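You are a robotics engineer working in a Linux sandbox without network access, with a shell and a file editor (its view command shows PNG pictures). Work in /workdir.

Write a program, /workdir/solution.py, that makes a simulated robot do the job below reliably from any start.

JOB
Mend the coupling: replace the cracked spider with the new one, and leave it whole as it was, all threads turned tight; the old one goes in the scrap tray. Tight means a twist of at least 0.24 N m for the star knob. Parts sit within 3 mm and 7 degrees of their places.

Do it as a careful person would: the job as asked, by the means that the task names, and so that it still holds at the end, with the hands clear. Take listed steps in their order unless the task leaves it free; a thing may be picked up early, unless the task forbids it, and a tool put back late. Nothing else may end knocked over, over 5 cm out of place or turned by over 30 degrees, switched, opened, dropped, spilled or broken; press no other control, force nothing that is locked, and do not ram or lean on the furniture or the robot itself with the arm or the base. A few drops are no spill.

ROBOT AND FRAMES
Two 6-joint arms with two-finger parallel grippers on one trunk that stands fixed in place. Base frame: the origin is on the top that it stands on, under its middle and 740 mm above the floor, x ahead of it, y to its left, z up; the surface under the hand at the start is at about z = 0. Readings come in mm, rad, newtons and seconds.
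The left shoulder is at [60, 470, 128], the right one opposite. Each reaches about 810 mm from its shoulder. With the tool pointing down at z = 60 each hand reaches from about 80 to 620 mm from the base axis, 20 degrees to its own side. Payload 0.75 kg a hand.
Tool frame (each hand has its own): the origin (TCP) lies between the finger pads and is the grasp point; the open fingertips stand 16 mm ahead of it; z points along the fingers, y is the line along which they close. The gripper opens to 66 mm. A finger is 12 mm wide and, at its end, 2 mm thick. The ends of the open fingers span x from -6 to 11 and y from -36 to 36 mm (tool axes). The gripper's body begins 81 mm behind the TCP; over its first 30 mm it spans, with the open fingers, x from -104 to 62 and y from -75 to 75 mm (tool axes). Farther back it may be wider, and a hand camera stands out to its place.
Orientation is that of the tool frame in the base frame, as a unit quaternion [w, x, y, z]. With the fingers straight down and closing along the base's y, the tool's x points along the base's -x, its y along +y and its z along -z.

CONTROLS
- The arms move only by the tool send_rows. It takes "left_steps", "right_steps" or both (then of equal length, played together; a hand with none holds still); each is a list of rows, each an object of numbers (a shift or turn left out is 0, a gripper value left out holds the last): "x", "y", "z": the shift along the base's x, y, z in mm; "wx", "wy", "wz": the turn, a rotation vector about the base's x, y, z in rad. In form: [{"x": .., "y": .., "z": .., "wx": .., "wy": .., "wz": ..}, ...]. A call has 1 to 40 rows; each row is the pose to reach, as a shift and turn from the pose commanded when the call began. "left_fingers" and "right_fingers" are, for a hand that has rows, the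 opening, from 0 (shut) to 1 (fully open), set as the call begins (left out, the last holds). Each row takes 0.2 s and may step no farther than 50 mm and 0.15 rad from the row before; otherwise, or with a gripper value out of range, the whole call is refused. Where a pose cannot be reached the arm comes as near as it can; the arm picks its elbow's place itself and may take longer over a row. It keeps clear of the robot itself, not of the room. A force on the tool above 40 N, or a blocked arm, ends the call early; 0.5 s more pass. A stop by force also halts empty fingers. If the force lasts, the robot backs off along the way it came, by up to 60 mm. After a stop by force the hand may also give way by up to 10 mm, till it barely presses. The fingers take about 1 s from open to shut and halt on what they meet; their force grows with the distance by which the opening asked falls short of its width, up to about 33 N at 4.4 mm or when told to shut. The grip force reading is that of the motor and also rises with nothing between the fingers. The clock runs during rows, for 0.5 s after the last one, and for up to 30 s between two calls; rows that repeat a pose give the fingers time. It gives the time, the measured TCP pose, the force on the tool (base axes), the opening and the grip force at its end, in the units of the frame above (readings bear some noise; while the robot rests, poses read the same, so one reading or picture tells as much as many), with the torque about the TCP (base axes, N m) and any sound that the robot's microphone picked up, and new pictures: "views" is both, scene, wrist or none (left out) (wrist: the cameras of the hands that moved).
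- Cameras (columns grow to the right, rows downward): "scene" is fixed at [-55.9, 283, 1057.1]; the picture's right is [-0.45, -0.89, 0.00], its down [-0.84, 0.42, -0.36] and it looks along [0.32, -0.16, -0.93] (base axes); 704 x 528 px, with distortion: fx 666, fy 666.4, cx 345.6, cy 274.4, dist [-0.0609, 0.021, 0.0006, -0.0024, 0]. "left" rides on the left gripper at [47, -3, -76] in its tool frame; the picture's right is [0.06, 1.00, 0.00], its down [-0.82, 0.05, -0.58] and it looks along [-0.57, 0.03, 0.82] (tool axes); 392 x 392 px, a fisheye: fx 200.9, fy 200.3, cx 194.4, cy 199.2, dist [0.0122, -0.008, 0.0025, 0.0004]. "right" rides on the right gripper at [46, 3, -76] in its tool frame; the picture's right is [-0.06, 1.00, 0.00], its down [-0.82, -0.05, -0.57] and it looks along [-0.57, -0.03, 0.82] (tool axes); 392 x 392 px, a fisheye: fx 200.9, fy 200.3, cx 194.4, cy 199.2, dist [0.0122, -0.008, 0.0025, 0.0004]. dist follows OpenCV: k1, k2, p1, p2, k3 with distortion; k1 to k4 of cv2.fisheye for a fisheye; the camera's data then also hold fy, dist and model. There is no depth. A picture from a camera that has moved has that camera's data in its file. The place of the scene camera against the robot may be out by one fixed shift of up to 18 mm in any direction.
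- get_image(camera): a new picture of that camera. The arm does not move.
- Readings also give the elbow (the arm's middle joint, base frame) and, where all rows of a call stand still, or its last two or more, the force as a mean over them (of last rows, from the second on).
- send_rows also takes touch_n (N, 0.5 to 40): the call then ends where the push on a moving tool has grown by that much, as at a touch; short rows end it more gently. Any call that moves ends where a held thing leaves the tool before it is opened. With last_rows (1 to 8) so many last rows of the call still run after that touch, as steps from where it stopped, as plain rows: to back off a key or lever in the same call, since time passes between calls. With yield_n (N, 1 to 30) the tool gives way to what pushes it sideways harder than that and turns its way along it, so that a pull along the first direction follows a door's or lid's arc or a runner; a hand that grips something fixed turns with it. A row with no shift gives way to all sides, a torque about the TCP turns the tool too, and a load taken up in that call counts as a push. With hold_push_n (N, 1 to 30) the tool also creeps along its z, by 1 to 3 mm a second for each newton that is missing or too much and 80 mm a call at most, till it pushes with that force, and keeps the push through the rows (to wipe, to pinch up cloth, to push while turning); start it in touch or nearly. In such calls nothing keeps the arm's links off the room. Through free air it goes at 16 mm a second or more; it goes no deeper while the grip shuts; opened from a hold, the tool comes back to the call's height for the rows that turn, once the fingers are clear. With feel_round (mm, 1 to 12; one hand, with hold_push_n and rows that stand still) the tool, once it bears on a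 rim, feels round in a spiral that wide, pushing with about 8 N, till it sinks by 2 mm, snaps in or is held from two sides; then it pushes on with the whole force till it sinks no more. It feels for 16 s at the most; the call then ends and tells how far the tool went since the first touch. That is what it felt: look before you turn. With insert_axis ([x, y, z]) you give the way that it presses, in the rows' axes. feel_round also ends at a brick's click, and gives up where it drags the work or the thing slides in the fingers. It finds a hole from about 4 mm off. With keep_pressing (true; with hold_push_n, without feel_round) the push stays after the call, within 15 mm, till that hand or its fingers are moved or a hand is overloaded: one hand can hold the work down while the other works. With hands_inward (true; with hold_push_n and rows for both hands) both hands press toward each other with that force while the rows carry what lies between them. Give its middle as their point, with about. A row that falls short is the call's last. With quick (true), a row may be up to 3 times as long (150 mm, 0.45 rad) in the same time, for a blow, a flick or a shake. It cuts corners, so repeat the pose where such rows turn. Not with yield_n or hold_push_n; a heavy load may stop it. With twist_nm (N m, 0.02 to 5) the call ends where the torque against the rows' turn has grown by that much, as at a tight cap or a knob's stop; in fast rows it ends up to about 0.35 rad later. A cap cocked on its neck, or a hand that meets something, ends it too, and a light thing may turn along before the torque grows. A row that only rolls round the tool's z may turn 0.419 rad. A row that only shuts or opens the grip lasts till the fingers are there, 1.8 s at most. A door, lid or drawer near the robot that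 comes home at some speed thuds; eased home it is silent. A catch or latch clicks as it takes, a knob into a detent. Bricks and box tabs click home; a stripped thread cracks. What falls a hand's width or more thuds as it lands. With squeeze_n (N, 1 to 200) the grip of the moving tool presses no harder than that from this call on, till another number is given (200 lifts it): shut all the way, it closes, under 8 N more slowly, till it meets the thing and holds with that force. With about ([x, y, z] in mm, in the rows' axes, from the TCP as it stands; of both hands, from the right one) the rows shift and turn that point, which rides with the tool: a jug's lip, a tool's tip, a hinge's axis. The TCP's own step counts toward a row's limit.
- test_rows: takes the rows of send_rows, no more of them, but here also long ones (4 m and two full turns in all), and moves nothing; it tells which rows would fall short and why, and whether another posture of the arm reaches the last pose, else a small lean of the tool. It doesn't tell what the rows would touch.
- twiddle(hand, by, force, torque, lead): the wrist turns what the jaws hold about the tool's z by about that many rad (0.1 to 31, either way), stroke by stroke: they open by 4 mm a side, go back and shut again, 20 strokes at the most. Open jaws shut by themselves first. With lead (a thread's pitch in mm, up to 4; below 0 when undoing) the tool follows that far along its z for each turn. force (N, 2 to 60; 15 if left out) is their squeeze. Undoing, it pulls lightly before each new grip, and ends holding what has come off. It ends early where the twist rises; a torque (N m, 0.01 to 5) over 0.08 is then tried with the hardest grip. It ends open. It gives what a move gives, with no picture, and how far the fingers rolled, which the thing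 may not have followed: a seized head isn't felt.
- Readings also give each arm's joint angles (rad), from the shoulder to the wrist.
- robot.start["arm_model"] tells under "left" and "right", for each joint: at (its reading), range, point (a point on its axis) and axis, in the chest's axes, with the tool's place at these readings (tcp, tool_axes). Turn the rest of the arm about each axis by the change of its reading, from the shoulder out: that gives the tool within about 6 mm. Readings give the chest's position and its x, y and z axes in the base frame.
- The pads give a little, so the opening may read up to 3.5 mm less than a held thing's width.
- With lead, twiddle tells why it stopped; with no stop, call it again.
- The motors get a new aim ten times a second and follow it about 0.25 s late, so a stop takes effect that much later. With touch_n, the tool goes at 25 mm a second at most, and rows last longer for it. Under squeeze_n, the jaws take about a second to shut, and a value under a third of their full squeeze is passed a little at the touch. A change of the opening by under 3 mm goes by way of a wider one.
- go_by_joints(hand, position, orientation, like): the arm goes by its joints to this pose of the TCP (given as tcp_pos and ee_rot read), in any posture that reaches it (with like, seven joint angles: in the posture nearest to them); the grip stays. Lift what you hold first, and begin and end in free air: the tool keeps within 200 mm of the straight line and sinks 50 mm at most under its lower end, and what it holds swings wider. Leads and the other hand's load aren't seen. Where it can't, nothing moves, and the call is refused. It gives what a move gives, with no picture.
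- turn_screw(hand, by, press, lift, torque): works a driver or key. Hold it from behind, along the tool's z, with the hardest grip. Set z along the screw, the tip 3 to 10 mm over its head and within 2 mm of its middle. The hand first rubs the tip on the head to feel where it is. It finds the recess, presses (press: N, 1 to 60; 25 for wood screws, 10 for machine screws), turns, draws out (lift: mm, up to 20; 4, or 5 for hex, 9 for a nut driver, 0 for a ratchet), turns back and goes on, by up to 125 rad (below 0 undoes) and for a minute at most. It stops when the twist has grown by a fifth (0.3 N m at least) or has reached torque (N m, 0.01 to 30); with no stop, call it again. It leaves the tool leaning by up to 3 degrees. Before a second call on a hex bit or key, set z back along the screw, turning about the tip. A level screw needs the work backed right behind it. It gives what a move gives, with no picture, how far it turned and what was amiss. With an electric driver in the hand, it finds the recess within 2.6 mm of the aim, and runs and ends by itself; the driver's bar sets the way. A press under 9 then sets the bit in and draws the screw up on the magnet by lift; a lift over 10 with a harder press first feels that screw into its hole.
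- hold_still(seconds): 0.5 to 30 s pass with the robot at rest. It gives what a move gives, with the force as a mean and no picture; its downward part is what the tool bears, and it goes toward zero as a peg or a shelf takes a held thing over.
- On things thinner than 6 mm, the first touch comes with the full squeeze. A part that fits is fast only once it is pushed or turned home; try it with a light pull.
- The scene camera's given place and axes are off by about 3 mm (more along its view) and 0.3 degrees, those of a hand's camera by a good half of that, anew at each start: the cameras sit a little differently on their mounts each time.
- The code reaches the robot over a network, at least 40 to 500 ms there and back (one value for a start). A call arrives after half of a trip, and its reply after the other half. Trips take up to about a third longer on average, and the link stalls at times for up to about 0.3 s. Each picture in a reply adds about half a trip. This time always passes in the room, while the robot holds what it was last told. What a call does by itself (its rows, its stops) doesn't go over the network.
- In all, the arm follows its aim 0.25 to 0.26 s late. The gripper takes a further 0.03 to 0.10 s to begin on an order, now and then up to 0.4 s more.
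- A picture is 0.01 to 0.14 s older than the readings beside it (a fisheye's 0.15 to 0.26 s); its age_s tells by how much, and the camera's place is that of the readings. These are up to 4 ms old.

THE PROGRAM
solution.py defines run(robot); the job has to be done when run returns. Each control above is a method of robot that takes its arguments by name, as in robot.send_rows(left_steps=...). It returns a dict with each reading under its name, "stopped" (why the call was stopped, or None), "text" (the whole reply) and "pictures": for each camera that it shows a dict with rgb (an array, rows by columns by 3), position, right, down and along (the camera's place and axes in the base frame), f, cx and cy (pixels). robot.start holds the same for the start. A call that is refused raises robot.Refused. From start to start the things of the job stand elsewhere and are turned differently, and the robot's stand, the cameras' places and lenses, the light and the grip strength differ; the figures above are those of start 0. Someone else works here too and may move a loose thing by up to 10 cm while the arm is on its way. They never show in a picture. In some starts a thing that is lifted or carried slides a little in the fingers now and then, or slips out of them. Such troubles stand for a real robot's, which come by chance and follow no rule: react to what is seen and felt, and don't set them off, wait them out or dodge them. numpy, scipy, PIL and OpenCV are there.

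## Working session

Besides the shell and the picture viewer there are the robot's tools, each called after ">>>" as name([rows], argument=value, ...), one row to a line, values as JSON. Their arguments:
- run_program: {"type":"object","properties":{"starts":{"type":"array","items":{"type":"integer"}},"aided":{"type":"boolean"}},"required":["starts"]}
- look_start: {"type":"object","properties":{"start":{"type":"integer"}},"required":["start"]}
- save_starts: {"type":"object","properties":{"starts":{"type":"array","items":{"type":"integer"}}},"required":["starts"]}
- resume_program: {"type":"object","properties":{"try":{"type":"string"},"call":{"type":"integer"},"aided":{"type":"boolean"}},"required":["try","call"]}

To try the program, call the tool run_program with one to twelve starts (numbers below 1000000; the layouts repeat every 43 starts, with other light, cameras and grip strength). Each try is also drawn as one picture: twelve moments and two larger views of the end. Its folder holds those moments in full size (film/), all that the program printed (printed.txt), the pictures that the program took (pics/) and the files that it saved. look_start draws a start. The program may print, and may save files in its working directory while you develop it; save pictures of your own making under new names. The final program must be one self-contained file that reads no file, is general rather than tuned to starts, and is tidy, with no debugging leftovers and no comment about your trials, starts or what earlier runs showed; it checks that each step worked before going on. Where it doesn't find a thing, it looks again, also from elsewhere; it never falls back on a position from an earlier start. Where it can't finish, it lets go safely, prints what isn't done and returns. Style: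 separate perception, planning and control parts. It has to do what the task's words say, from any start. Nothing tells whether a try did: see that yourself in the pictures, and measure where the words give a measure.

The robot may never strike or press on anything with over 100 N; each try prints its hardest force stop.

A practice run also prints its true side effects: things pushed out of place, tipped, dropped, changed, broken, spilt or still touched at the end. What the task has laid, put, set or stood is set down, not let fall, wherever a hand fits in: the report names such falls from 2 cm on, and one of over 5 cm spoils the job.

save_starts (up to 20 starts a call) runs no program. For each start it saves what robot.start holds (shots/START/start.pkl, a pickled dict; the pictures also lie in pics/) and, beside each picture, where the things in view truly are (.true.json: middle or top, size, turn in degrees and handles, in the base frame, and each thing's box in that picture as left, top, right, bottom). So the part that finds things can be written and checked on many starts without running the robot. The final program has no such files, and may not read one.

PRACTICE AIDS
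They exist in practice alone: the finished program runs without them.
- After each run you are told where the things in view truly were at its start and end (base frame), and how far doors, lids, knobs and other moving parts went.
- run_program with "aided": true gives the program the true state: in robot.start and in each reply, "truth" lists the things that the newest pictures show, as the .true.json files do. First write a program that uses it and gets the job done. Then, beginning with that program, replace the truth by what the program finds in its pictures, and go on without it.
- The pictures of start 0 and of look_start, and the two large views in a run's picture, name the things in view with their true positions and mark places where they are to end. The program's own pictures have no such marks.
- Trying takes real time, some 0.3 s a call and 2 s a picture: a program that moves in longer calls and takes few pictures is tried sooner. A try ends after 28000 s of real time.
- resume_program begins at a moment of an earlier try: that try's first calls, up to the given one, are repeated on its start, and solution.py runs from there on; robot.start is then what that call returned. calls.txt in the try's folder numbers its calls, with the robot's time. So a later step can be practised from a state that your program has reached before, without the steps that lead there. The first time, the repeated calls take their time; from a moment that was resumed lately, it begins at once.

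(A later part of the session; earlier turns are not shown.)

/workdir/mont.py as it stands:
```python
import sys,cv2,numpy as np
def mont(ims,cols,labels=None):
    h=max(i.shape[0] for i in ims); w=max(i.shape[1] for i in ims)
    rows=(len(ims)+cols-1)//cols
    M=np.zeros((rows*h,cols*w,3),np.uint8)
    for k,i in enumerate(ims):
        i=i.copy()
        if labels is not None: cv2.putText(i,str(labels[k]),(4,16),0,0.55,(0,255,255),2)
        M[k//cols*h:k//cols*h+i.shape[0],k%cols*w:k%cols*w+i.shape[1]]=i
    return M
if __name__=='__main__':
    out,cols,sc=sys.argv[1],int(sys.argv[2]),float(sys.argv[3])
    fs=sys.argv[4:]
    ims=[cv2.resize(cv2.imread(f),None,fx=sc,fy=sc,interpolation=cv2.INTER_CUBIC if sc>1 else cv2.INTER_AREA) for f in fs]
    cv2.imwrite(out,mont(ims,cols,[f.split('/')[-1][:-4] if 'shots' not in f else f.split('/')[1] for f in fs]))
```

```bash
cd /workdir && cat src/g_plan.py src/h_arm.py
```

```text
# ======================================================================================
# Planning: reach, clearance, grips, places to set things down and the ways between them.
# ======================================================================================

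FULL_OPENING = 66.0
ROLL_LIMIT = 160 * DEG
HOVER = 45.0


class Failure(Exception):
    """A step could not be done."""


class Kinematics:
    def __init__(self, model, chest):
        moving = [k for k, axis in enumerate(model["axis"]) if norm(np.array(axis)) > 0.5]
        self.moving, self.rest = moving, np.array(model["at"])[moving]
        self.points = apply(chest, np.array(model["point"])[moving])
        self.axes = unit(np.array(model["axis"])[moving]) @ chest[:3, :3].T
        self.tool = chest @ pose(model["tcp"], Rotation.from_matrix(np.array(model["tool_axes"]).T).as_matrix())
        self.shoulder, elbow, wrist = self.points[[1, 2, 4]]
        self.span = norm(elbow - self.shoulder) + norm(wrist - elbow)
        self.hand_length = norm(self.tool[:3, 3] - wrist)

    def forward(self, joints):
        """The tool's pose and the Jacobian of its nudge."""
        T, points, axes = np.eye(4), [], []
        for point, axis, rotation in zip(self.points, self.axes, turn(self.axes * (joints - self.rest)[:, None])):
            points.append(apply(T, point))
            axes.append(T[:3, :3] @ axis)
            T = T @ pose(point - rotation @ point, rotation)
        T = T @ self.tool
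        return T, np.vstack([np.cross(axes, T[:3, 3] - np.array(points)).T, np.array(axes).T])

    def solve(self, T, joints):
        """The joint angles for a pose, in the posture that `joints` is in."""
        joints, scale = joints.copy(), np.array([1, 1, 1, 200, 200, 200])
        for _ in range(40):
            now, J = self.forward(joints)
            miss, J = difference(T, now) * scale, J * scale[:, None]
            step = np.linalg.solve(J.T @ J + 4 * np.eye(6), J.T @ miss)
            joints += step * min(1, 0.4 / max(np.abs(step).max(), 1e-9))
            if norm(miss) < 0.02:
                break
        return wrap(joints)

    def azimuth(self, position):
        return np.arctan2(position[..., 1] - self.shoulder[1], position[..., 0] - self.shoulder[0])

    def roll(self, T):
        """The wrist's turn from its middle position."""
        return wrap(np.arctan2(-T[..., 0, 1], T[..., 1, 1]) - self.azimuth(T[..., :3, 3]))

    def spare_reach(self, T, rise=0.0):
        """How much farther the arm could stretch, or fold, at this pose raised by `rise`."""
        arm = T[..., :3, 3] + UP * rise - self.hand_length * T[..., :3, 2] - self.shoulder
        return np.minimum(self.span - norm(arm), norm(arm[..., :2]) - 170)

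    def within_reach(self, T):
        arm = T[:3, 3] - self.hand_length * T[:3, 2] - self.shoulder
        return shifted(T, -unit(arm) * max(norm(arm) - self.span + 1.5, 0))


def hand_points(opening):
    """Points, in the tool frame, on the lower surfaces of the fingers and of the gripper's body."""
    sections = [(16, -2.5, 7.5, 2), (0, -8, 11, 9), (-15, -13, 15, 16), (-31, -19, 20, 23), (-52, -29, 30, 30)]
    fingers = [(x, sign * (opening / 2 + y), z) for z, back, front, thick in sections
               for x in (back, front) for y in (0, thick) for sign in (-1, 1)]
    body = itertools.product(np.linspace(-104, 62, 10), np.linspace(-75, 75, 9), [-81])
    return np.array([*fingers, *body])


def underside(kind):
    """Points, in the part's frame, that outline it from below."""
    return np.vstack([solid.contour(UP * -1e4, 8.0)[0] for solid in kind.solids if solid.z0 < 15])


def spread_out(poses, points):
    """The points, given in a frame, at each of that frame's poses."""
    return np.einsum("...ij,nj->...ni", poses[..., :3, :3], points) + poses[..., None, :3, 3]


def grip_on(kind, yaw=0.0):
    """The tool's pose in the frame of a part that it holds squarely."""
    return tool_pose((0, 0, kind.grip_height), yaw)


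def squared(part):
    """The part's pose without its tilt, about its middle."""
    half = part.kind.solids[0].z1 / 2
    return upright(apply(part.pose, UP * half) - UP * half, yaw_of(part.pose))


class Obstacles:
    """The heights of everything on the bench, but for some parts or solids. Pictures do not show the free room
    over a thing's foot: `slope` is how steeply unknown things are taken to rise from there."""

    def __init__(self, bench, but=(), slope=np.inf):
        self.height = bench.ground.height.astype(np.float32)
        known = [body for body in bench.bodies() if getattr(body, "state", SEATED) != HELD]
        for body in known:
            self.height[ndimage.binary_dilation(self._cover([cv2.convexHull(body.corners()[:, :2].astype(np.float32))[:, 0]]), iterations=3)] = 0
        self.height[~ndimage.binary_opening(self.height > 0, np.ones((2, 2)))] = 0
        inward = np.maximum(ndimage.distance_transform_edt(self.height > 0), 1) * CELL
        self.height = np.minimum(self.height, 20 + slope * inward)
        for body, solid in ((body, solid) for body in known if body not in but for solid in body.solids if solid not in but):
            corners = apply(body.pose, solid.corners())
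            loops = [apply(body.pose, np.c_[loop, np.full(len(loop), solid.z1)])[:, :2] for loop in (solid.outline, *solid.holes)]
            if tilt_of(body.pose) > 20 * DEG:
                loops = [cv2.convexHull(corners[:, :2].astype(np.float32))[:, 0]]
            self.height = np.maximum(self.height, self._cover(loops) * corners[:, 2].max())
        self.distance = np.array([cv2.distanceTransform((self.height <= max(z - 3, 0)).astype(np.uint8), cv2.DIST_L2, 5)
                                  for z in np.arange(0, CEILING + 2 * LEVEL, LEVEL)]).clip(0, 50) * CELL

    def _cover(self, loops):
        loops = [np.rint((loop - BENCH_LOW)[:, ::-1] / CELL * 16).astype(np.int32) for loop in loops]
        return cv2.fillPoly(np.zeros(self.height.shape, np.uint8), loops, 1, shift=4) > 0

    def _cells(self, points):
        cells = np.clip(np.rint((points[..., :2] - BENCH_LOW) / CELL).astype(int), 0, np.array(self.height.shape) - 1)
        return cells[..., 0], cells[..., 1]

    def clearance(self, poses, points):
        """At each pose, the least level distance from any of the points to something as high as it."""
        points = spread_out(poses, points)
        level = np.clip(points[..., 2] // LEVEL, 0, len(self.distance) - 1).astype(int)
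        return self.distance[(level, *self._cells(points))].min(-1)

    def rise_needed(self, poses, points, margin):
        """How far each pose must be raised for the points to pass over everything within the margin."""
        size = 2 * int(margin / CELL) + 1
        height = cv2.dilate(self.height.astype(np.float32), cv2.getStructuringElement(cv2.MORPH_ELLIPSE, (size, size)))
        points = spread_out(poses, points)
        return (height[self._cells(points)] + margin - points[..., 2]).max(-1)


def grip_costs(kinematics, obstacles, tools, opening):
    """How awkward each of these poses is for the open hand; inf where it cannot be taken."""
    clearance, spare, roll = obstacles.clearance(tools, hand_points(opening)), kinematics.spare_reach(tools, HOVER + 15), kinematics.roll(tools)
    cost = 6 * np.exp(-clearance / 7) + 4 * np.exp(-spare / 15) + 0.15 * roll ** 2
    return np.where((clearance > 0) & (spare > -6) & (np.abs(roll) < ROLL_LIMIT), cost, np.inf)


def plan_grip(bench, kinematics, part, yaws):
    """The best of these grips on a part that stands on the bench: its cost and its yaw on the part."""
    tools = np.array([squared(part) @ grip_on(part.kind, yaw) for yaw in yaws])
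    costs = np.min([grip_costs(kinematics, Obstacles(bench, [part], slope), tools, open_for(part.kind)) + penalty
                    for slope, penalty in ((np.inf, 0), (2.0, 6))], 0)
    return costs.min(), yaws[costs.argmin()]


def open_for(kind):
    return min(kind.grip_width + 20, FULL_OPENING)


def plan_spot(bench, part, grip, giver, taker, other):
    """A free place at which the arm `giver`, holding the part by `grip`, can set it down and `taker` can pick
    it up again. Ground that the `other` arm reaches too is kept free for handing things over."""
    kind, obstacles = part.kind, Obstacles(bench, [part])
    spots = np.array([pose([*xy, 0]) for xy in bench_grid(14.0).reshape(-1, 2) if xy[0] > 20])
    spots = spots[obstacles.clearance(spots, np.zeros((1, 3))) > min(kind.radius, 28) + 8]
    above = spots @ grip_on(kind)
    spots = spots[(giver.spare_reach(above, HOVER + 15) > 3) & (taker.spare_reach(above, HOVER + 15) > 3)]
    poses = (spots[:, None] @ np.array([upright((0, 0, 0), yaw) for yaw in np.arange(12) * 30 * DEG])).reshape(-1, 4, 4)
    if len(poses) == 0:
        return None
    room = obstacles.clearance(poses, underside(kind))
    tools = poses @ inverse(grip)
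    cost = grip_costs(giver, obstacles, tools, open_for(kind)) + np.where(room > 8, 8 * np.exp(-room / 16), np.inf)
    cost += norm(poses[:, :2, 3] - bench.fixture.pose[:2, 3]) / 200
    if taker is giver:
        cost += 1.5 * np.clip(other.spare_reach(tools, HOVER) / 60 + 1, 0, 1)
    else:
        cost += np.min([grip_costs(taker, obstacles, poses @ grip_on(kind, yaw), open_for(kind)) for yaw in kind.grip_yaws], 0)
    TRACE('spot', part.name, cost.min(), poses[cost.argmin(), :2, 3], room[cost.argmin()], giver.roll(tools[cost.argmin()]) / DEG)
    return poses[cost.argmin()] if np.isfinite(cost.min()) else None


def plan_drop(bench, part, grip, kinematics):
    """A place in the tray at which this arm can set the part down, or None."""
    obstacles = Obstacles(bench, [part, TRAY_FLOOR])
    poses = levelled(bench.tray.pose, TRAY_FLOOR.z1) @ np.array([upright((x, y, 0), yaw) for x in (-16, -8, 0, 8, 16) for y in (-6, 0, 6)
                                                         for yaw in np.arange(36) * 10 * DEG])
    room = obstacles.clearance(poses, underside(part.kind))
    cost = grip_costs(kinematics, obstacles, poses @ inverse(grip), FULL_OPENING) + 8 * np.exp(-room / 8)
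    cost += norm(poses[:, :2, 3] - bench.tray.position[:2]) / 100
    TRACE('drop', cost.min(), poses[cost.argmin(), :2, 3], room[cost.argmin()])
    return poses[cost.argmin()] if np.isfinite(cost.min()) else None


def plan_route(kinematics, obstacles, start, goal, points, margin=14.0):
    """Poses from start to goal that keep the points clear of everything, and are no higher than they must be."""
    first, last = start[:3, 3], goal[:3, 3]
    rolls = kinematics.roll(start), kinematics.roll(goal)
    leans = [turn_vector(tool_pose(first, tool_yaw(T))[:3, :3].T @ T[:3, :3]) for T in (start, goal)]
    detours = [np.r_[heading(angle) * length, 0] for length in (60, 130) for angle in np.arange(8) * 45 * DEG]
    best = np.inf, None
    for via in (first + last) / 2 + np.array([np.zeros(3), *detours * int(norm(last - first) > 60)]):
        length = norm(via - first) + norm(last - via)
        swing = abs(rolls[1] - rolls[0]) + abs(wrap(kinematics.azimuth(last) - kinematics.azimuth(first)))
        shares = np.linspace(0, 1, 2 + int(max(length / 20, swing / 0.12)))
        places = np.array([np.interp(shares, (0, 0.5, 1), column) for column in zip(first, via, last)]).T
        poses = np.array([tool_pose(place, kinematics.azimuth(place) + np.interp(share, (0, 1), rolls))
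                          @ pose(rotation=turn(leans[0] * (1 - share) + leans[1] * share)) for place, share in zip(places, shares)])
        needed = ndimage.maximum_filter1d(places[:, 2] + np.maximum(obstacles.rise_needed(poses, points, margin), 0), 2)
        needed = np.minimum(np.maximum.accumulate(needed), np.maximum.accumulate(needed[::-1])[::-1])
        wrists = places - kinematics.hand_length * poses[:, :3, 2] - kinematics.shoulder
        highest = places[:, 2] - wrists[:, 2] + np.sqrt(np.maximum((kinematics.span - 3) ** 2 - norm(wrists[:, :2]) ** 2, 0))
        poses[:, 2, 3] = np.minimum(needed, np.maximum(highest, places[:, 2]))
        short = np.maximum(needed - poses[:, 2, 3], 0).mean() + np.maximum(-kinematics.spare_reach(poses), 0).max()
        cost = length + 1.5 * poses[:, 2, 3].max() + 200 * short
        if cost < best[0]:
            best = cost, poses, short
    TRACE('route', first, last, len(best[1]), best[1][:, 2, 3].max(), best[2])
    return [*best[1], goal]


# ======================================================================================
# Control, part 1: the motions of one arm.
# ======================================================================================

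ROW_SHIFT, ROW_TURN, ROW_ROLL = 30.0, 0.14, 0.41
FRICTION = np.array([4.0, 12.5, 9.0, 8.0, 4.0, 4.5]) / 1000   # how far each joint trails its command
DROOP = 2.4e-5                                                # of a joint under gravity, for each mm of its lever


class Mishap(Failure):
    """A step went wrong in a way that another try may put right."""


@dataclass
class Shot:
    picture: dict
    reading: np.ndarray
    joints: np.ndarray
    width: float


def line(start, end, shift=ROW_SHIFT, angle=ROW_TURN):
    step = difference(end, start)
    count = max(1, int(np.ceil(max(norm(step[:3]) / shift, norm(step[3:]) / angle) - 1e-6)))
    return [nudged(start, step * (k + 1) / count) for k in range(count)]


class Arm:
    """Goals and `aim` are true poses of the tool; `command` and `reading` are in the robot's own, slightly wrong, terms."""

    def __init__(self, robot, side):
        start = robot.start
        self.robot, self.side = robot, side
        self.kinematics = Kinematics(start["arm_model"][side], pose(start["chest position"], np.array(start["chest axes"]).T))
        self.calibration = Calibration(self.kinematics)
        self.read(start)
        self.command = self.aim = tool_pose(self.reading[:3, 3], tool_yaw(self.reading))
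        self.trim, self.trimmings, self.lag, self.unsure = np.zeros(6), 0, np.zeros(6), False
        self.mount = self.stated_mount = inverse(self.reading) @ View(start["pictures"][side]).pose
        self.part, self.grip, self.resting = None, None, False

    def read(self, reply):
        w, x, y, z = reply[self.side + "_ee_rot"]
        self.reading = pose(reply[self.side + "_tcp_pos"], Rotation.from_quat([x, y, z, w]).as_matrix())
        self.joints = np.array(reply[self.side + "_joint angles"])[self.kinematics.moving]
        self.width = reply[self.side + "_width"]
        self.force = np.array(reply[self.side + "_wrist_force"])
        self.twist = reply[self.side + "_torque"][2]
        self.reply = reply

    @property
    def tool(self):
        return nudged(self.reading, self.calibration.predict(self.joints)[0])

    def shot(self):
        self.play([self.command], views="wrist")
        picture = self.reply["pictures"][self.side]
        self.reading = pose(self.reading[:3, 3], View(picture).pose[:3, :3] @ self.stated_mount[:3, :3].T)
        return Shot(picture, self.reading, self.joints, self.width)

    def play(self, poses, opening=None, may_stop=False, **options):
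        """Send commanded poses as rows. Returns why the call was stopped, where that is allowed."""
        if opening is not None:
            options[self.side + "_fingers"] = float(np.clip(opening / FULL_OPENING, 0, 1))
        self.resting = False
        for first in range(0, len(poses), 40):
            chunk = [self.kinematics.within_reach(T) for T in poses[first:first + 40]]
            rows = [dict(zip(("x", "y", "z", "wx", "wy", "wz"), map(float, difference(T, self.command)))) for T in chunk]
            self.read(self.robot.send_rows(**{self.side + "_steps": rows}, **options))
            stopped = self.reply["stopped"] or next((key for key in self.reply if "out of reach" in key), None)
            self.command = self.reading if stopped else chunk[-1]
            if stopped:
                self.aim, self.unsure = self.tool, True
                if not may_stop:
                    raise Mishap(f"the {self.side} arm was stopped: {stopped}")
                return stopped
        return None

    def resync(self):
        """Make sure of the commanded pose by giving it outright. Only in free air."""
        x, y, z, w = map(float, Rotation.from_matrix(self.command[:3, :3]).as_quat())
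        self.read(self.robot.go_by_joints(hand=self.side, position=self.command[:3, 3].tolist(), orientation=[w, x, y, z]))
        self.unsure = False

    def joints_for(self, goal):
        """The joint readings at which the tool is truly at goal."""
        joints = self.kinematics.solve(goal, self.joints)
        return self.kinematics.solve(nudged(goal, -self.calibration.predict(joints)[0]), joints)

    def command_for(self, joints):
        return self.kinematics.forward(joints + self.trim + DROOP * self.kinematics.forward(joints)[1][2])[0]

    def follow(self, path, opening=None):
        """Go along true poses through free air."""
        if norm(difference(path[-1], self.aim)[:2]) > 60:
            self.trim, self.trimmings = np.zeros(6), 0
        first = difference(self.command, self.tool)
        last = difference(self.command_for(self.joints_for(path[-1])), path[-1])
        rows = [self.command]
        for share, T in zip(np.linspace(0, 1, len(path) + 1)[1:], path):
            rows += line(rows[-1], nudged(T, first * (1 - share) + last * share))
        self.aim, self.lag = path[-1], np.zeros(6)
        self.play(rows[1:], opening)

    def settle(self, goal, tolerance=0.5, tries=4, rise=7.0):
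        """Come down on goal from a little above. Each joint arrives from the side from which a further
        descent will drive it, so its friction always lags alike and can be aimed off."""
        joints = self.joints_for(goal)
        J = self.kinematics.forward(joints)[1]
        sinking = np.linalg.solve(J, [0, 0, -1, 0, 0, 0])
        sense = np.where(np.abs(sinking) > 2e-4, np.sign(sinking), 1.0)
        sense[3] = -sense[0] * np.sign(J[:3, 0] @ J[:3, 3])
        run_up = sense * np.maximum(np.abs(sinking) * rise, 2.4 * FRICTION)
        self.aim, self.lag, self.trimmings = goal, sense * FRICTION, min(self.trimmings, 1)
        for _ in range(tries):
            rows = [self.command_for(joints + self.lag - run_up * share) for share in (1, 1, 0.55, 0.25, 0.08, 0, 0)]
            self.play(line(self.command, rows[0], 12.0) + rows[1:])
            miss = difference(goal, self.tool)
            TRACE('settle', miss[:3], miss[3:] / DEG, self.trim * 1000, self.force)
            if miss[2] < -5 and self.force[2] > 15:
                raise Mishap(f"the {self.side} hand has come down on something")
            self.trimmings += 1
            self.trim = np.clip(self.trim + np.linalg.solve(J, miss) * max(0.9 / self.trimmings, 0.3), -0.035, 0.035)
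            if norm(miss[:2]) < tolerance and abs(miss[2]) < 1.5 + tolerance and norm(miss[3:]) < (0.4 + 0.5 * tolerance) * DEG:
                return True
        return False

    def glide(self, shift, step=3.0, **options):
        """Shift the aim along a straight line, leading each joint by its friction."""
        goal = shifted(self.aim, shift)
        way = [self.joints_for(T) for T in (self.aim, *line(self.aim, goal, step))]
        moves = way[-1] - way[0]
        self.lag = np.where(np.abs(moves) > 2e-4 * norm(np.array(shift)), np.sign(moves) * FRICTION, self.lag)
        rows = [self.command_for(joints + self.lag) for joints in way]
        self.aim = goal
        return self.play(line(self.command, rows[0]) + rows[1:], **options)

    def burden(self):
        """How hard the tool bears on something below it: the mm by which it is held back, or a like share of the force."""
        return np.array([self.tool[2, 3] - self.aim[2, 3], self.force[2] / 3])

    def sink(self, lowest, free, push=4.0, step=3.0):
        """Go straight down, at most till the aim is at `lowest`. Returns whether the burden grew by `push` over `free`."""
        while np.max(self.burden() - free) < push:
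            if self.aim[2, 3] < lowest + 0.1:
                return False
            self.glide(-UP * min(step, self.aim[2, 3] - lowest), step / 2 + 0.1)
            TRACE('  sink', self.tool[:3, 3], difference(self.tool, self.aim)[:3], self.force)
        return True

    def feel_round(self):
        """Search for the hole round the place at which the held part bears, and push the part into it."""
        self.play([self.command] * 3, may_stop=True, hold_push_n=6, feel_round=3)

    def ease(self, shift=(0, 0, 0)):
        """Stop driving the joints: command the pose that the tool is in, or one just beside it."""
        self.aim, self.lag = shifted(self.tool, shift), np.zeros(6)
        self.play(line(self.command, self.command_for(self.joints_for(self.aim))))

    def rise(self, height, step=6.0):
        """Go straight up from where the tool is, as far as the arm reaches."""
        self.aim = self.tool
        within = [h for h in np.linspace(1, height, 12) if self.kinematics.spare_reach(self.aim, h) > 2]
        self.glide(UP * max(within, default=1.0), step)

    def set_fingers(self, opening):
        self.play([self.command] * 2, opening)

    def roll(self, angle, step=ROW_ROLL, opening=None, wait=0, **options):
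        """Turn the wrist alone, anticlockwise seen from above, after `wait` rows for the fingers."""
        count = max(1, int(np.ceil(abs(angle) / step)))
        shares = [0] * wait + [(k + 1) / count for k in range(count)]
        self.aim = self.aim @ upright((0, 0, 0), -angle)
        return self.play([self.command @ upright((0, 0, 0), -angle * share) for share in shares], opening, **options)
```

```bash
cd /workdir && cat src/i_job.py
```

```text
# ======================================================================================
# Control, part 2: looking, picking up, setting down and fitting.
# ======================================================================================

REST = (230.0, 440.0, 290.0)
ROCKING = (0, 1, 2, -1, -2, -3, -4, 3, 4, 0)   # turns, in units of a part's play, with which it is coaxed in where it catches
LOOKOUTS = [((200, 300, 280), 0), ((170, 170, 260), -40), ((230, 170, 250), -95), ((170, 190, 260), 80)]
MORE_LOOKOUTS = [((300, 220, 250), -60), ((290, 200, 250), -150), ((280, 300, 270), 50), ((220, 250, 250), -170)]


def mirrored(arm, position, yaw=0.0):
    """A pose given for the left arm, on this arm's side."""
    sign = np.sign(arm.kinematics.shoulder[1])
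    return tool_pose(np.multiply(position, (1, sign, 1)), sign * yaw * DEG)


def hand_view(arm, shot):
    view = View(shot.picture)
    tool = nudged(shot.reading, arm.calibration.predict(shot.joints)[0])
    view.pose = tool @ arm.mount
    hide_hand(view, tool, shot.width)
    return view


class Worker:
    def __init__(self, robot):
        self.robot, self.bench = robot, Bench()
        self.arms = [Arm(robot, side) for side in ("left", "right")]

    def other(self, arm):
        return self.arms[arm is self.arms[0]]

    def holder(self, part):
        return next((arm for arm in self.arms if arm.part is part), None)

    # ---- looking ----

    def tour(self, arm, lookouts):
        """Take a shot from each of these high places, and from them find the camera's true place on the hand."""
        shots = []
        arm.resync()
        for position, yaw in lookouts:
            arm.follow([mirrored(arm, position, yaw)])
            shots.append(arm.shot())
        arm.follow([mirrored(arm, REST)])
        arm.resting = True
        arm.mount = true_mount([(View(shot.picture), shot.width) for shot in shots], arm.stated_mount)
        TRACE('mount', (arm.mount - arm.stated_mount)[:3, 3])
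        return [(arm, shot) for shot in shots]

    def survey(self):
        """Look over the bench with all cameras, and find the fixture, the new spider and the tray."""
        bench, shots = self.bench, []
        for arm in self.arms:
            arm.follow([mirrored(arm, REST)], FULL_OPENING)
        for lookouts in (LOOKOUTS, MORE_LOOKOUTS):
            shots += self.tour(self.arms[0], lookouts) + self.tour(self.arms[1], lookouts)
            fixture = sight_fixture([hand_view(arm, shot) for arm, shot in shots])
            if fixture is not None:
                break
        else:
            raise Failure("the coupling was not found")
        bench.set_frame(fixture)
        for arm, shot in shots:
            self.learn(arm, shot)
        bench.set_frame(best_frame(fixture, [arm.calibration for arm in self.arms]))
        TRACE('F', bench.fixture.pose[:3, 3], yaw_of(bench.fixture.pose) / DEG)
        views = [hand_view(arm, shot) for arm, shot in shots] + self.overview()
        for view in views:
            bench.ground.carve(view)
        for part in (bench.new_spider, bench.tray):
            if not bench.search(views, part):
                self.hunt(part)
        bench.whole = False

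    def overview(self):
        """The scene camera's view, if the fixture shows well enough in it to put its pose right."""
        view = View(self.robot.get_image(camera="scene")["pictures"]["scene"])
        found = self.bench.register(view, self.bench.fixture.pose[:3, 3], np.diag(np.square([8, 8, 8, 0.003, 0.003, 0.015])))
        if found:
            view.pose = found[0] @ view.pose
        return [view] if found else []

    def learn(self, arm, shot):
        """Calibrate the arm on what this shot shows of the fixture."""
        error, covariance = arm.calibration.predict(shot.joints)
        tool = nudged(shot.reading, error)
        if arm.part:
            arm.part.pose = tool @ arm.grip
        found = self.bench.register(hand_view(arm, shot), tool[:3, 3], covariance)
        if found:
            arm.calibration.add(shot.joints, difference(found[0] @ tool, shot.reading), found[1].information)

    def look(self, arm, fresh_grip=False):
        """Take a picture, and learn from it where the hand is and how it holds its part."""
        shot = arm.shot()
        self.feel_grip(arm)
        self.learn(arm, shot)
        view = hand_view(arm, shot)
        self.bench.ground.carve(view)
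        if arm.part:
            self.check_grip(arm, view, fresh_grip)
        return view

    def feel_grip(self, arm):
        part = arm.part
        if part and abs(arm.width - part.kind.grip_width) > 7:
            part.pose, part.state, arm.part = arm.tool @ arm.grip, LOST, None
            raise Mishap(f"the {part.name} is no longer in the fingers")

    def check_grip(self, arm, view, fresh):
        part, tool = arm.part, arm.tool
        part.pose = tool @ arm.grip
        axes = linalg.block_diag(tool[:3, :3], tool[:3, :3])
        firm, loose = (fit_body(view, part, axes @ np.diag(np.square(spread)) @ axes.T, self.bench.bodies([part]), pivot=tool[:3, 3], **options)
                       for spread, options in (([0.15, 0.15, 0.15, 0.004, 0.004, 0.004], dict(reaches=(3, 2, 2))),
                                               ([2.5, 0.4, 2.5, 0.02, 0.08, 0.03], dict(search=9))))
        fit = loose if loose.count > firm.count * (1.0 if fresh else 1.15) else firm
        part.pose, arm.grip = fit.pose, inverse(tool) @ fit.pose
        TRACE('grip', part.name, firm.count, loose.count, fit.support, arm.grip[:3, 3], arm.grip[:2, 2] / DEG, tool_yaw(inverse(arm.grip)) / DEG, arm.width)

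    def hunt(self, part):
        """Find a part that is not where it was, from as many sides as it takes."""
        TRACE('HUNT', part.name)
        part.state = LOST
        if self.bench.search([self.look(arm) for arm in self.arms if not arm.resting], part):
            return
        for lookouts, arm in itertools.product((LOOKOUTS, MORE_LOOKOUTS), sorted(self.arms, key=lambda arm: arm.resting)):
            for position, yaw in lookouts:
                self.travel(arm, mirrored(arm, position, yaw))
                if self.bench.search([self.look(arm)], part):
                    return
            self.rest(arm)
            if self.bench.search(self.overview(), part):
                return
        raise Failure(f"the {part.name} was not found")

    def sight(self, arm, part):
        """Measure a part from where the hand is now. Returns how far it is from where it was thought to be."""
        before, view = part.pose, self.look(arm)
        if not self.bench.track(view, part) and part.state == LOOSE and not self.bench.search([view], part):
            part.state = LOST
            raise Mishap(f"the {part.name} is not where it was")
        return norm(part.position - before[:3, 3]) + part.kind.radius * abs(wrap(yaw_of(part.pose) - yaw_of(before)))

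    # ---- moving ----

    def travel(self, arm, goal, opening=None):
        if not self.other(arm).resting:
            self.rest(self.other(arm))
        self.route(arm, goal, opening)

    def route(self, arm, goal, opening=None):
        points = hand_points(max(arm.width, opening or 0))
        if arm.part:
            points = np.vstack([points, apply(arm.grip, underside(arm.part.kind))])
        arm.follow(plan_route(arm.kinematics, Obstacles(self.bench), arm.tool, goal, points), opening)
        if arm.unsure:
            arm.resync()

    def rest(self, arm):
        self.route(arm, mirrored(arm, REST))
        arm.resting = True

    def draw_back(self):
        """After a mishap: take stock of the grip, and raise the working hand out of whatever it is in."""
        for arm in (arm for arm in self.arms if not arm.resting):
            arm.play([arm.command] * 4)
            with contextlib.suppress(Mishap):
                self.feel_grip(arm)
            if arm.part is None:
                arm.set_fingers(np.clip(arm.width + 16, 46, FULL_OPENING))
            points = np.vstack([hand_points(arm.width)] + ([apply(arm.grip, underside(arm.part.kind))] if arm.part else []))
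            height = Obstacles(self.bench).rise_needed(arm.tool, points, 10.0)
            if height > 0:
                arm.rise(min(height + 5, HOVER))

    def nearest_arm(self, position):
        return max(self.arms, key=lambda arm: arm.kinematics.spare_reach(tool_pose(position, 0)))

    # ---- handling ----

    def reach_for(self, arm, part, yaw):
        """Bring the open fingers round a part, following it by eye."""
        kind = part.kind

        def grip(rise=0.0):
            return shifted(squared(part) @ grip_on(kind, yaw), UP * rise)

        def watch(limit):
            if self.sight(arm, part) > limit:
                raise Mishap(f"the {part.name} has been moved")

        self.travel(arm, grip(HOVER), open_for(kind))
        watch(15)
        clear = kind.solids[0].z1 - kind.grip_height + 22
        arm.settle(grip(clear), 0.9)
        watch(8)
        free, arm.aim = arm.burden(), grip(clear)
        if arm.sink(grip()[2, 3], free, 5.5, 7.0):
            raise Mishap(f"the fingers came down on something at the {part.name}")
        for _ in range(3):
            watch(8)
            miss = difference(grip(), arm.tool)
            TRACE('at grip', miss[:3], miss[3:] / DEG)
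            if norm(miss[:2]) < 1.0 and abs(miss[2]) < 2.0:
                break
            arm.settle(grip(), 0.7)

    def clasp(self, arm, part):
        grip = inverse(arm.tool) @ part.pose
        arm.play([arm.command] * 5, 0)
        TRACE('clasp', part.name, arm.width, arm.force)
        if abs(arm.width - part.kind.grip_width) > 4:
            raise Mishap(f"the fingers did not close rightly on the {part.name}")
        grip[1, 3] -= apply(grip, UP * (part.kind.grip_height - 14))[1]
        arm.grip = grip

    def lift(self, arm, part, height):
        arm.part, part.state = part, HELD
        arm.rise(height, 3.0)
        TRACE('lifted', part.name, difference(arm.tool, arm.aim)[:3], arm.force)
        self.look(arm, fresh_grip=True)

    def pick_up(self, arm, part, yaw):
        height = part.kind.entry + 10 if part.state == SEATED else 20
        self.reach_for(arm, part, yaw)
        self.clasp(arm, part)
        self.lift(arm, part, height)

    def let_go(self, arm, part, state):
        """Open the fingers, draw them off the part, and look at it."""
        arm.ease()
        part.pose, part.state, arm.part = arm.tool @ arm.grip, state, None
        arm.play([arm.command] * 3, min(part.kind.grip_width + 15, FULL_OPENING))
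        arm.rise(HOVER)

    def lower(self, arm, place):
        """Stand the held part at the place below it, and see that it stands there."""
        part = arm.part
        arm.settle(shifted(place @ inverse(arm.grip), UP * 7), 2.5, 2)
        if not arm.sink(arm.aim[2, 3] - 18, arm.burden(), 3.0) or (arm.tool @ arm.grip)[2, 3] > place[2, 3] + 9:
            raise Mishap(f"the {part.name} did not come to rest where it should")
        self.let_go(arm, part, LOOSE)
        part.pose = levelled(part.pose, place[2, 3])
        self.sight(arm, part)

    def park(self, arm, taker=None):
        """Set the held part down on the bench, where the hand `taker` can pick it up again."""
        part = arm.part
        place = plan_spot(self.bench, part, arm.grip, arm.kinematics, (taker or arm).kinematics, self.other(arm).kinematics)
        if place is None:
            raise Failure(f"there is no free place for the {part.name}")
        self.travel(arm, shifted(place @ inverse(arm.grip), UP * HOVER))
        odd = self.bench.unexpected(self.look(arm), part.kind, place)
        if len(odd):
            self.bench.ground.block(odd)
            raise Mishap(f"the place for the {part.name} is not free")
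        self.lower(arm, place)

    def fetch(self, arm, part, yaws):
        """Get a loose part into this hand by one of these grips, with the other arm's help if it lies too far."""
        helper = self.other(arm)
        for _ in range(4):
            if part.state == LOST:
                self.hunt(part)
            if arm.part is part:
                return
            if helper.part is not part:
                cost, yaw = plan_grip(self.bench, arm.kinematics, part, yaws)
                helper_cost, helper_yaw = plan_grip(self.bench, helper.kinematics, part, part.kind.grip_yaws)
                TRACE('fetch', part.name, cost, helper_cost)
                if not np.isfinite(min(cost, helper_cost)):
                    raise Failure(f"neither hand can get at the {part.name}")
                if cost < helper_cost + 3:
                    return self.pick_up(arm, part, yaw)
                self.pick_up(helper, part, helper_yaw)
            self.park(helper, arm)
        raise Failure(f"the {part.name} could not be brought within reach")

    def offer(self, arm, seat, yaw):
        """Line the held part up over its seat, the tool turned near to `yaw`, and lower it.
        Returns whether it went in."""
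        part, kind = arm.part, arm.part.kind

        def goal(rise):
            extra = wrap(tool_yaw(seat @ inverse(arm.grip)) - yaw)
            return shifted(seat @ upright((0, 0, 0), wrap(extra, kind.symmetry) - extra) @ inverse(arm.grip), UP * rise)

        self.travel(arm, goal(kind.entry + 22))
        self.look(arm)
        for _ in range(3):
            arm.settle(goal(kind.entry + 4), 0.45, 6)
            self.look(arm)
            miss = difference(goal(kind.entry + 4), arm.tool)
            TRACE('over seat', miss[:3], miss[3:] / DEG)
            if norm(miss[:2]) < 0.6 and norm(miss[3:]) < 0.8 * DEG:
                break
        free, arm.aim = arm.burden(), goal(kind.entry + 4)
        return self.work_in(arm, goal(-10)[2, 3], free, seat[2, 3] + kind.thread)

    def work_in(self, arm, lowest, free, home):
        """Lower the held part till its foot is at the height `home`. Where it catches, rock it, then feel round."""
        def gap():
            TRACE('offered', arm.part.name, (arm.tool @ arm.grip)[2, 3] - home, rocked / DEG, arm.twist - twist)
            return (arm.tool @ arm.grip)[2, 3] - home

        twist, rocked, play = arm.twist, 0.0, arm.part.kind.play
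        for angle in np.multiply(ROCKING, play) if play else [0.0]:
            if angle != rocked and np.sign(rocked - angle) * (arm.twist - twist) < 0.4:
                arm.roll(angle - rocked, 0.03)
                rocked = angle
            arm.sink(lowest, free)
            if gap() < 2.5:
                return True
        arm.feel_round()
        return gap() < 4.0
```

```bash
cd /workdir && cat src/j_steps.py devhook.py build.py tr.sh summ.py ed.py
```

```text
# ======================================================================================
# Control, part 3: the steps of the repair. Each can be tried again, and then goes on with what is left of it.
# ======================================================================================

STROKE = 300 * DEG    # five lobes of a knob
SNUG, TIGHT = 0.2, 0.5
HUB_SEARCH = (0, 0, 15, -15, 30, -30, 45, -45, 60)   # its jaws do not show, so they are felt for if it has been turned


class Repair(Worker):
    def steps(self):
        bench = self.bench
        yield "find the parts", self.survey
        yield from ((f"take off the {part.name}", partial(self.take_off, part)) for part in (*bench.knobs, bench.bridge, bench.hub))
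        yield "put the cracked spider in the scrap tray", partial(self.scrap, bench.old_spider)
        yield from ((f"fit the {part.name}", partial(self.fit, part)) for part in (bench.new_spider, bench.hub, bench.bridge))
        yield from ((f"screw the {knob.name} tight", partial(self.screw_on, knob)) for knob in bench.knobs)
        yield "move the hands clear", self.stand_clear

    def at_axis(self):
        """The arm for all work at the coupling's axis, and its tool's yaw there: the fingers then keep well away from the posts."""
        fixture = self.bench.fixture.pose
        arm = self.nearest_arm(self.bench.seat(self.bench.bridge)[:3, 3])
        azimuth = arm.kinematics.azimuth(fixture[:3, 3])
        return arm, azimuth + wrap(yaw_of(fixture) - azimuth, np.pi)

    # ---- taking apart ----

    def reach_for_knob(self, arm, knob, sense):
        """Get round the knob with as much of the wrist's turn ahead, in this sense, as its lobes allow."""
        back = arm.kinematics.azimuth(knob.position) - sense * (ROLL_LIMIT - 32 * DEG) - yaw_of(knob.pose)
        self.reach_for(arm, knob, back - wrap(back, KNOB.symmetry))
        self.clasp(arm, knob)

    def turn_knob(self, arm, knob, sense, step=ROW_ROLL, **options):
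        """One stroke, to the end of the wrist's turn."""
        before = arm.joints[-1]
        arm.ease(UP * sense * 0.5)
        stopped = arm.roll(sense * ROLL_LIMIT - arm.kinematics.roll(arm.tool), step, **options)
        travel = sense * PITCH * abs(arm.joints[-1] - before) / (2 * np.pi)
        knob.pose = upright(knob.position + UP * travel, tool_yaw(arm.tool))
        TRACE('stroke', knob.position[2], arm.tool[:3, 3], arm.twist, arm.force, arm.joints[-1])
        return stopped

    def grip_anew(self, arm, knob, sense):
        arm.roll(-sense * STROKE, opening=KNOB.grip_width + 15, wait=2)
        goal = upright(knob.position, tool_yaw(arm.tool)) @ grip_on(KNOB)
        miss = difference(goal, arm.tool)
        TRACE('back', miss[:3])
        if norm(miss[:2]) > 1.5 or abs(miss[2]) > 2.5:
            arm.settle(goal, 1.2, 3)
        self.clasp(arm, knob)

    def unscrew(self, arm, knob):
        self.reach_for_knob(arm, knob, 1)
        for _ in range(14):
            self.turn_knob(arm, knob, 1)
            if knob.position[2] > KNOB.seat_height + KNOB.thread + 0.5:
                height = arm.tool[2, 3]
                arm.rise(7, 3.5)
                TRACE('pull', arm.tool[2, 3] - height, arm.force)
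                if arm.tool[2, 3] > height + 3:
                    return self.lift(arm, knob, 14)
                arm.ease()
            self.grip_anew(arm, knob, 1)
        raise Failure(f"the {knob.name} does not come off")

    def lift_out(self, part):
        arm, yaw = self.at_axis()
        self.pick_up(arm, part, yaw - yaw_of(self.bench.fixture.pose))

    def take_off(self, part):
        while part.state != LOOSE:
            if part.state == LOST:
                self.hunt(part)
            elif part.state == HELD:
                self.park(self.holder(part))
            elif part.kind is KNOB:
                self.unscrew(self.nearest_arm(part.position + UP * 60), part)
            else:
                self.lift_out(part)

    def scrap(self, part):
        tray = self.bench.tray
        if part.state == LOST:
            self.hunt(part)
        if part.state == SEATED:
            arm, yaw = self.at_axis()
            self.travel(arm, tool_pose(part.position + UP * 90, yaw))
            fit = self.bench.match(self.look(arm), part, part.pose, [1.5, 1.5, 5, 0.15, 0.15, 0.1], 6)
            if fit:
                part.seen_at(fit.pose)
            self.lift_out(part)
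        if tray.state == LOST:
            self.hunt(tray)
        arm = self.holder(part)
        if arm is None or plan_drop(self.bench, part, arm.grip, arm.kinematics) is None:
            arm = self.nearest_arm(tray.position)
            self.fetch(arm, part, part.kind.grip_yaws)
        for rise, limit in ((2 * HOVER, 25), (HOVER, 6)):
            place = plan_drop(self.bench, part, arm.grip, arm.kinematics)
            if place is None:
                raise Failure("the scrap tray is out of reach")
            self.travel(arm, shifted(place @ inverse(arm.grip), UP * rise))
            if self.sight(arm, tray) > limit:
                raise Mishap("the scrap tray has been moved")
        self.lower(arm, place)
        if np.any(np.abs(apply(inverse(tray.pose), part.position)[:2]) > (40, 25)):
            raise Mishap(f"the {part.name} does not lie in the tray")

    # ---- putting together ----

    def fit(self, part):
        (arm, yaw), seat = self.at_axis(), self.bench.seat(part)
        self.fetch(arm, part, yaw - yaw_of(seat) + np.arange(0, 2 * np.pi - 0.1, part.kind.symmetry))
        for extra in HUB_SEARCH if part.kind is HUB else (0,):
            if self.offer(arm, seat @ upright((0, 0, 0), extra * DEG), yaw + extra * DEG):
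                break
            self.draw_back()
        else:
            raise Mishap(f"the {part.name} did not go home")
        self.let_go(arm, part, SEATED)
        self.check_seat(arm, part, 3.0)

    def check_seat(self, arm, part, tolerance):
        """See that the part has stayed in its seat."""
        seat = self.bench.seat(part)
        for _ in range(3):
            part.pose = upright(seat[:3, 3], yaw_of(part.pose if part.kind is KNOB else seat))
            if self.bench.track(self.look(arm), part):
                TRACE('seated', part.name, part.position - seat[:3, 3])
                if norm(part.position - seat[:3, 3]) < tolerance:
                    return
            arm.roll(-np.sign(arm.kinematics.roll(arm.tool)) * 25 * DEG)
        part.state = LOST
        raise Mishap(f"the {part.name} does not sit rightly")

    def screw_on(self, knob):
        seat = self.bench.seat(knob)
        arm = self.nearest_arm(seat[:3, 3] + UP * 60)
        if knob.state == LOST:
            self.hunt(knob)
        if knob.state == SEATED:
            self.reach_for_knob(arm, knob, -1)
        else:
            self.fetch(arm, knob, KNOB.grip_yaws)
            yaw = arm.kinematics.azimuth(seat[:3, 3]) + ROLL_LIMIT - 10 * DEG
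            if not self.offer(arm, upright(seat[:3, 3], yaw - tool_yaw(inverse(arm.grip))), yaw):
                raise Mishap(f"the {knob.name} did not go onto its stud")
            knob.pose, knob.state, arm.part = upright(seat[:3, 3] + UP * KNOB.thread, tool_yaw(arm.tool)), SEATED, None
        for _ in range(14):
            near_end = knob.position[2] < seat[2, 3] + 2.0
            if self.turn_knob(arm, knob, -1, 0.25 if near_end else ROW_ROLL, twist_nm=SNUG, may_stop=True) and self.tighten(arm):
                break
            self.grip_anew(arm, knob, -1)
        else:
            raise Mishap(f"the {knob.name} does not get tight")
        arm.play([arm.command] * 3, KNOB.grip_width + 15)
        arm.rise(HOVER)
        if knob.position[2] > seat[2, 3] + 4:
            self.unscrew(arm, knob)
            raise Mishap(f"the {knob.name} bound before it was down")
        self.check_seat(arm, knob, 5.0)

    def tighten(self, arm):
        """Turn on in small steps till the twist is reached. False if the wrist's turn ends first."""
        twists = [0.0]
        while np.mean(twists[-2:]) < TIGHT:
            if len(twists) > 40 or arm.kinematics.roll(arm.tool) < -ROLL_LIMIT - 8 * DEG:
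                return False
            arm.roll(-0.035)
            twists.append(arm.twist)
        TRACE('tight', np.array(twists), arm.width)
        arm.roll(0.05)
        return True

    def stand_clear(self):
        for arm in sorted(self.arms, key=lambda arm: arm.resting):
            if not arm.resting:
                self.rest(arm)

    def give_up(self):
        """Set down whatever is held, and draw the hands away."""
        for arm in self.arms:
            with contextlib.suppress(Failure):
                attempt(self, lambda: arm.part and self.park(arm), 3)
        with contextlib.suppress(Failure):
            self.draw_back()
            attempt(self, self.stand_clear, 2)


def attempt(repair, step, tries=8):
    for left in reversed(range(tries)):
        try:
            return step()
        except Mishap as mishap:
            TRACE('MISHAP', mishap)
            if not left:
                raise
            with contextlib.suppress(Mishap):
                repair.draw_back()


def run(robot):
    repair = Repair(robot)
    steps = list(repair.steps())
    for done, (name, step) in enumerate(steps):
        TRACE('STEP', name, repair.arms[0].reply['clock'], repair.arms[1].reply['clock'])
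        try:
            attempt(repair, step)
        except Failure as failure:
            TRACE('FAILED', failure)
            repair.give_up()
            print(f"Stopped, as {failure}. Not done: {'; '.join(name for name, _ in steps[done:])}.")
            return
    print("The coupling is mended.")

import pickle,time,traceback
np.set_printoptions(precision=2,suppress=True,linewidth=200)
OUT=open('trace.txt','w',buffering=1)
def TRACE(*a): print(f'[{len(LOG)}]',*[round(float(x),2) if isinstance(x,(float,np.floating)) else x for x in a],file=OUT)
LOG=[]; SEEN=set()
def slim(r):
    r=dict(r); r['pictures']={c:dict(p,rgb=cv2.imencode('.png',p['rgb'])[1]) for c,p in (r.get('pictures') or {}).items()}; r['text']=r['text'][:900]; return r
class Spy:
    def __init__(s,robot): s.r=robot; s.start=robot.start; s.Refused=robot.Refused; s.f=open('log.pkl','wb'); pickle.dump(robot.start,s.f); s.truth(robot.start)
    def truth(s,r):
        for t in r.get('truth') or []:
            if 'centre' in t and any(w in t['name'] for w in('spider','hub','bridge','knob','tray','leaflet')):
                k=(t['name'],tuple(t['centre']),t['yaw'],t['tilt'])
                if k not in SEEN: SEEN.add(k); TRACE('   TRUTH',*k,t['foot_top_z'])
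    def __getattr__(s,n):
        def call(**k):
            r=getattr(s.r,n)(**k); LOG.append(n); pickle.dump((n,k,slim(r)),s.f); s.f.flush()
            extra=[l for l in r['text'].split('\n') if not l.startswith(('left_','right_','chest','left j','right j','clock','stops so far','truth'))]
            if r.get('stopped') or any(w in r['text'] for w in('sound','heard','thud','crack:','click')):
                TRACE('EVENT',n,r.get('clock'),r.get('left_tcp_pos'),r.get('right_tcp_pos'),' | '.join(extra)[:260])
            s.truth(r)
            return r
        return call
_look=Worker.look; LOOKS=open('looks.pkl','wb')
def look(self,arm,*a,**k):
    v=_look(self,arm,*a,**k); b=self.bench
    pickle.dump(dict(call=len(LOG),side=arm.side,view=v.pose,tool=arm.tool,width=arm.width,joints=arm.joints,reading=arm.reading,held=arm.part.name if arm.part else None,grip=arm.grip,fixture=b.fixture.pose,parts={p.name:(p.state,p.pose) for p in b.parts},ground=b.ground.height.astype(np.uint16) if len(LOG)%10==0 else None),LOOKS); LOOKS.flush()
    return v
Worker.look=look
_run=run
def run(robot):
    try: _run(Spy(robot))
    except Exception:
        TRACE('FAILED',traceback.format_exc()); print(traceback.format_exc()[-150:])
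    TRACE('CPU',time.process_time())
import glob,sys
parts=[open(f).read() for f in sorted(glob.glob('/workdir/src/*.py'))]
if len(sys.argv)>1: parts+= [open('/workdir/devhook.py').read()]+[open(a).read() for a in sys.argv[1:] if a!='-']
open('/workdir/solution.py','w').write(''.join(parts))
#!/bin/bash
# tr.sh run from to [exclude-regex] [width]
awk -v a=$2 -v b=$3 '{ if (match($0,/^\[[0-9]+\]/)) n=substr($0,2,RLENGTH-2)+0; if (n>=a && n<=b) print }' /workdir/runs/$1/trace.txt | grep -v -E "${4:-settle|register|  sink}" | cut -c1-${5:-170}
import sys,glob,re
for d in sorted(glob.glob(f'/workdir/runs/{sys.argv[1]}*'),key=lambda d:int(d.split('start')[1])):
    L=open(d+'/trace.txt').read().split('\n'); print('==',d.split('/')[-1],[l for l in L if ' F [' in l][:1], 'last:',[l for l in L if 'STEP' in l][-1:][0][:60] if any('STEP' in l for l in L) else '')
    for i,l in enumerate(L):
        if re.search('MISHAP|HUNT|EVENT',l) and 'torque grew' not in l and 'thread' not in l: print('   ',l[:int(sys.argv[2]) if len(sys.argv)>2 else 150])
        if 'FAILED' in l: print('   ',l[:100],[x for x in L[i:] if x and not x.startswith((' ','['))][-1:])
import re
def sub(f,a,b,n=1):
    p='/workdir/src/'+f; s=open(p).read()
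    assert s.count(a)>=1,(f,a)
    assert n==0 or s.count(a)==n,(f,a,s.count(a))
    open(p,'w').write(s.replace(a,b))
```

```bash
cd /workdir && ls runs | tail -15 && cat dev.py && cat replay.py | head -40
```

```text
014_start20
014_start3
015_start14
016_start15
016_start21
016_start22
016_start23
016_start24
016_start25
016_start26
016_start27
016_start28
016_start29
016_start30
016_start31
import pickle,sys,glob,json,time,os
for _f in sorted(glob.glob('/workdir/src/*.py')): exec(compile(open(_f).read(),_f,'exec'))
np.set_printoptions(precision=2,suppress=True,linewidth=200)
from mont import mont
def draw(view,bodies,sc=3,others=(),edges=True):
    im=cv2.resize(view.rgb[...,::-1].astype(np.uint8),None,fx=sc,fy=sc,interpolation=cv2.INTER_CUBIC)
    m=cv2.resize(view.open.astype(np.uint8),None,fx=sc,fy=sc,interpolation=cv2.INTER_NEAREST)
    cs,_=cv2.findContours(m,cv2.RETR_LIST,cv2.CHAIN_APPROX_NONE); cv2.drawContours(im,cs,-1,(255,0,255),1)
    for b in bodies:
        o=outline_of(view,b,[x for x in list(bodies)+list(others) if x is not b])
        if len(o.points)==0: continue
        px,ac=o.in_picture(view,b.pose); off,w=find_edges(view,px,ac,o.steps,2)
        for p,f,ww in zip(px,off,w):
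            c=(0,255,0) if ww>0.3 and abs(f)<1 else (0,0,255)
            q=np.rint((p+0.5)*sc-0.5).astype(int); im[max(q[1],0):q[1]+2,max(q[0],0):q[0]+2]=c
    return im
def loadpic(path):
    p=json.load(open(path[:-4]+'.json')); p['rgb']=cv2.imread(path)[...,::-1]; return p
def loadlog(d):
    f=open(glob.glob(f'/workdir/runs/{d}*')[0]+'/log.pkl','rb'); out=[]
    try:
        while True: out.append(pickle.load(f))
    except (EOFError,pickle.UnpicklingError): pass
    return out
def TRACE(*a): print(*[round(x,2) if isinstance(x,float) else x for x in a])
KINDS={'left star knob':KNOB,'right star knob':KNOB,'bridge':BRIDGE,'upper hub':HUB,'cracked spider':OLD_SPIDER,'new spider':NEW_SPIDER,'scrap tray':TRAY}
def fat(r):
    for p in r['pictures'].values():
        if p['rgb'].ndim<3: p['rgb']=cv2.imdecode(p['rgb'],1)
    return r
def loadlooks(run):
    L=loadlog(run+'/..' if False else run) if False else None
    d='/workdir/runs/'+run; out=[]; L=[]
    for name,dst in (('log.pkl',L),('looks.pkl',out)):
        f=open(d+'/'+name,'rb')
        try:
            while True: dst.append(pickle.load(f))
        except (EOFError,pickle.UnpicklingError): pass
    for k in out: r=L[k['call']][2]; k['pic']=fat(r)['pictures'][k['side']]; k['truth']=r.get('truth'); k['run']=run
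    return out
def scene_of(k):
    v=View(k['pic']); v.pose=k['view']; hide_hand(v,k['tool'],k['width'])
    b=Bench(); b.set_frame(k['fixture']); b.whole=False
    for p in b.parts: p.state,p.pose=k['parts'][p.name]
    return v,b,{p.name:p for p in b.parts}
def crop(im,v,point,size,sc=3):
    x,y=(v.project(point)[0]*sc).astype(int); im=cv2.copyMakeBorder(im,size,size,size,size,cv2.BORDER_CONSTANT); return im[y+size//2:y+size//2+size,x+size//2:x+size//2+size]
import sys,os,pickle,runpy,shutil
run,sol=sys.argv[1],os.path.abspath(sys.argv[2]); d='/workdir/runs/'+run; f=open(d+'/log.pkl','rb'); L=[]
try:
    while True: L.append(pickle.load(f))
except Exception: pass
tmp='/tmp/rp_'+run; os.makedirs(tmp,exist_ok=True); os.chdir(tmp)
import cv2
def fat(r):
    for p in r['pictures'].values():
        if p['rgb'].ndim<3: p['rgb']=cv2.imdecode(p['rgb'],1)
    return r
class R:
    start=L[0]; Refused=KeyError; i=0
    def __getattr__(s,n):
        def call(**k):
            R.i+=1; assert L[R.i][0]==n,(R.i,n); return fat(L[R.i][2])
        return call
runpy.run_path(sol)['run'](R()); shutil.copy('looks.pkl',d); os.remove('log.pkl')
```

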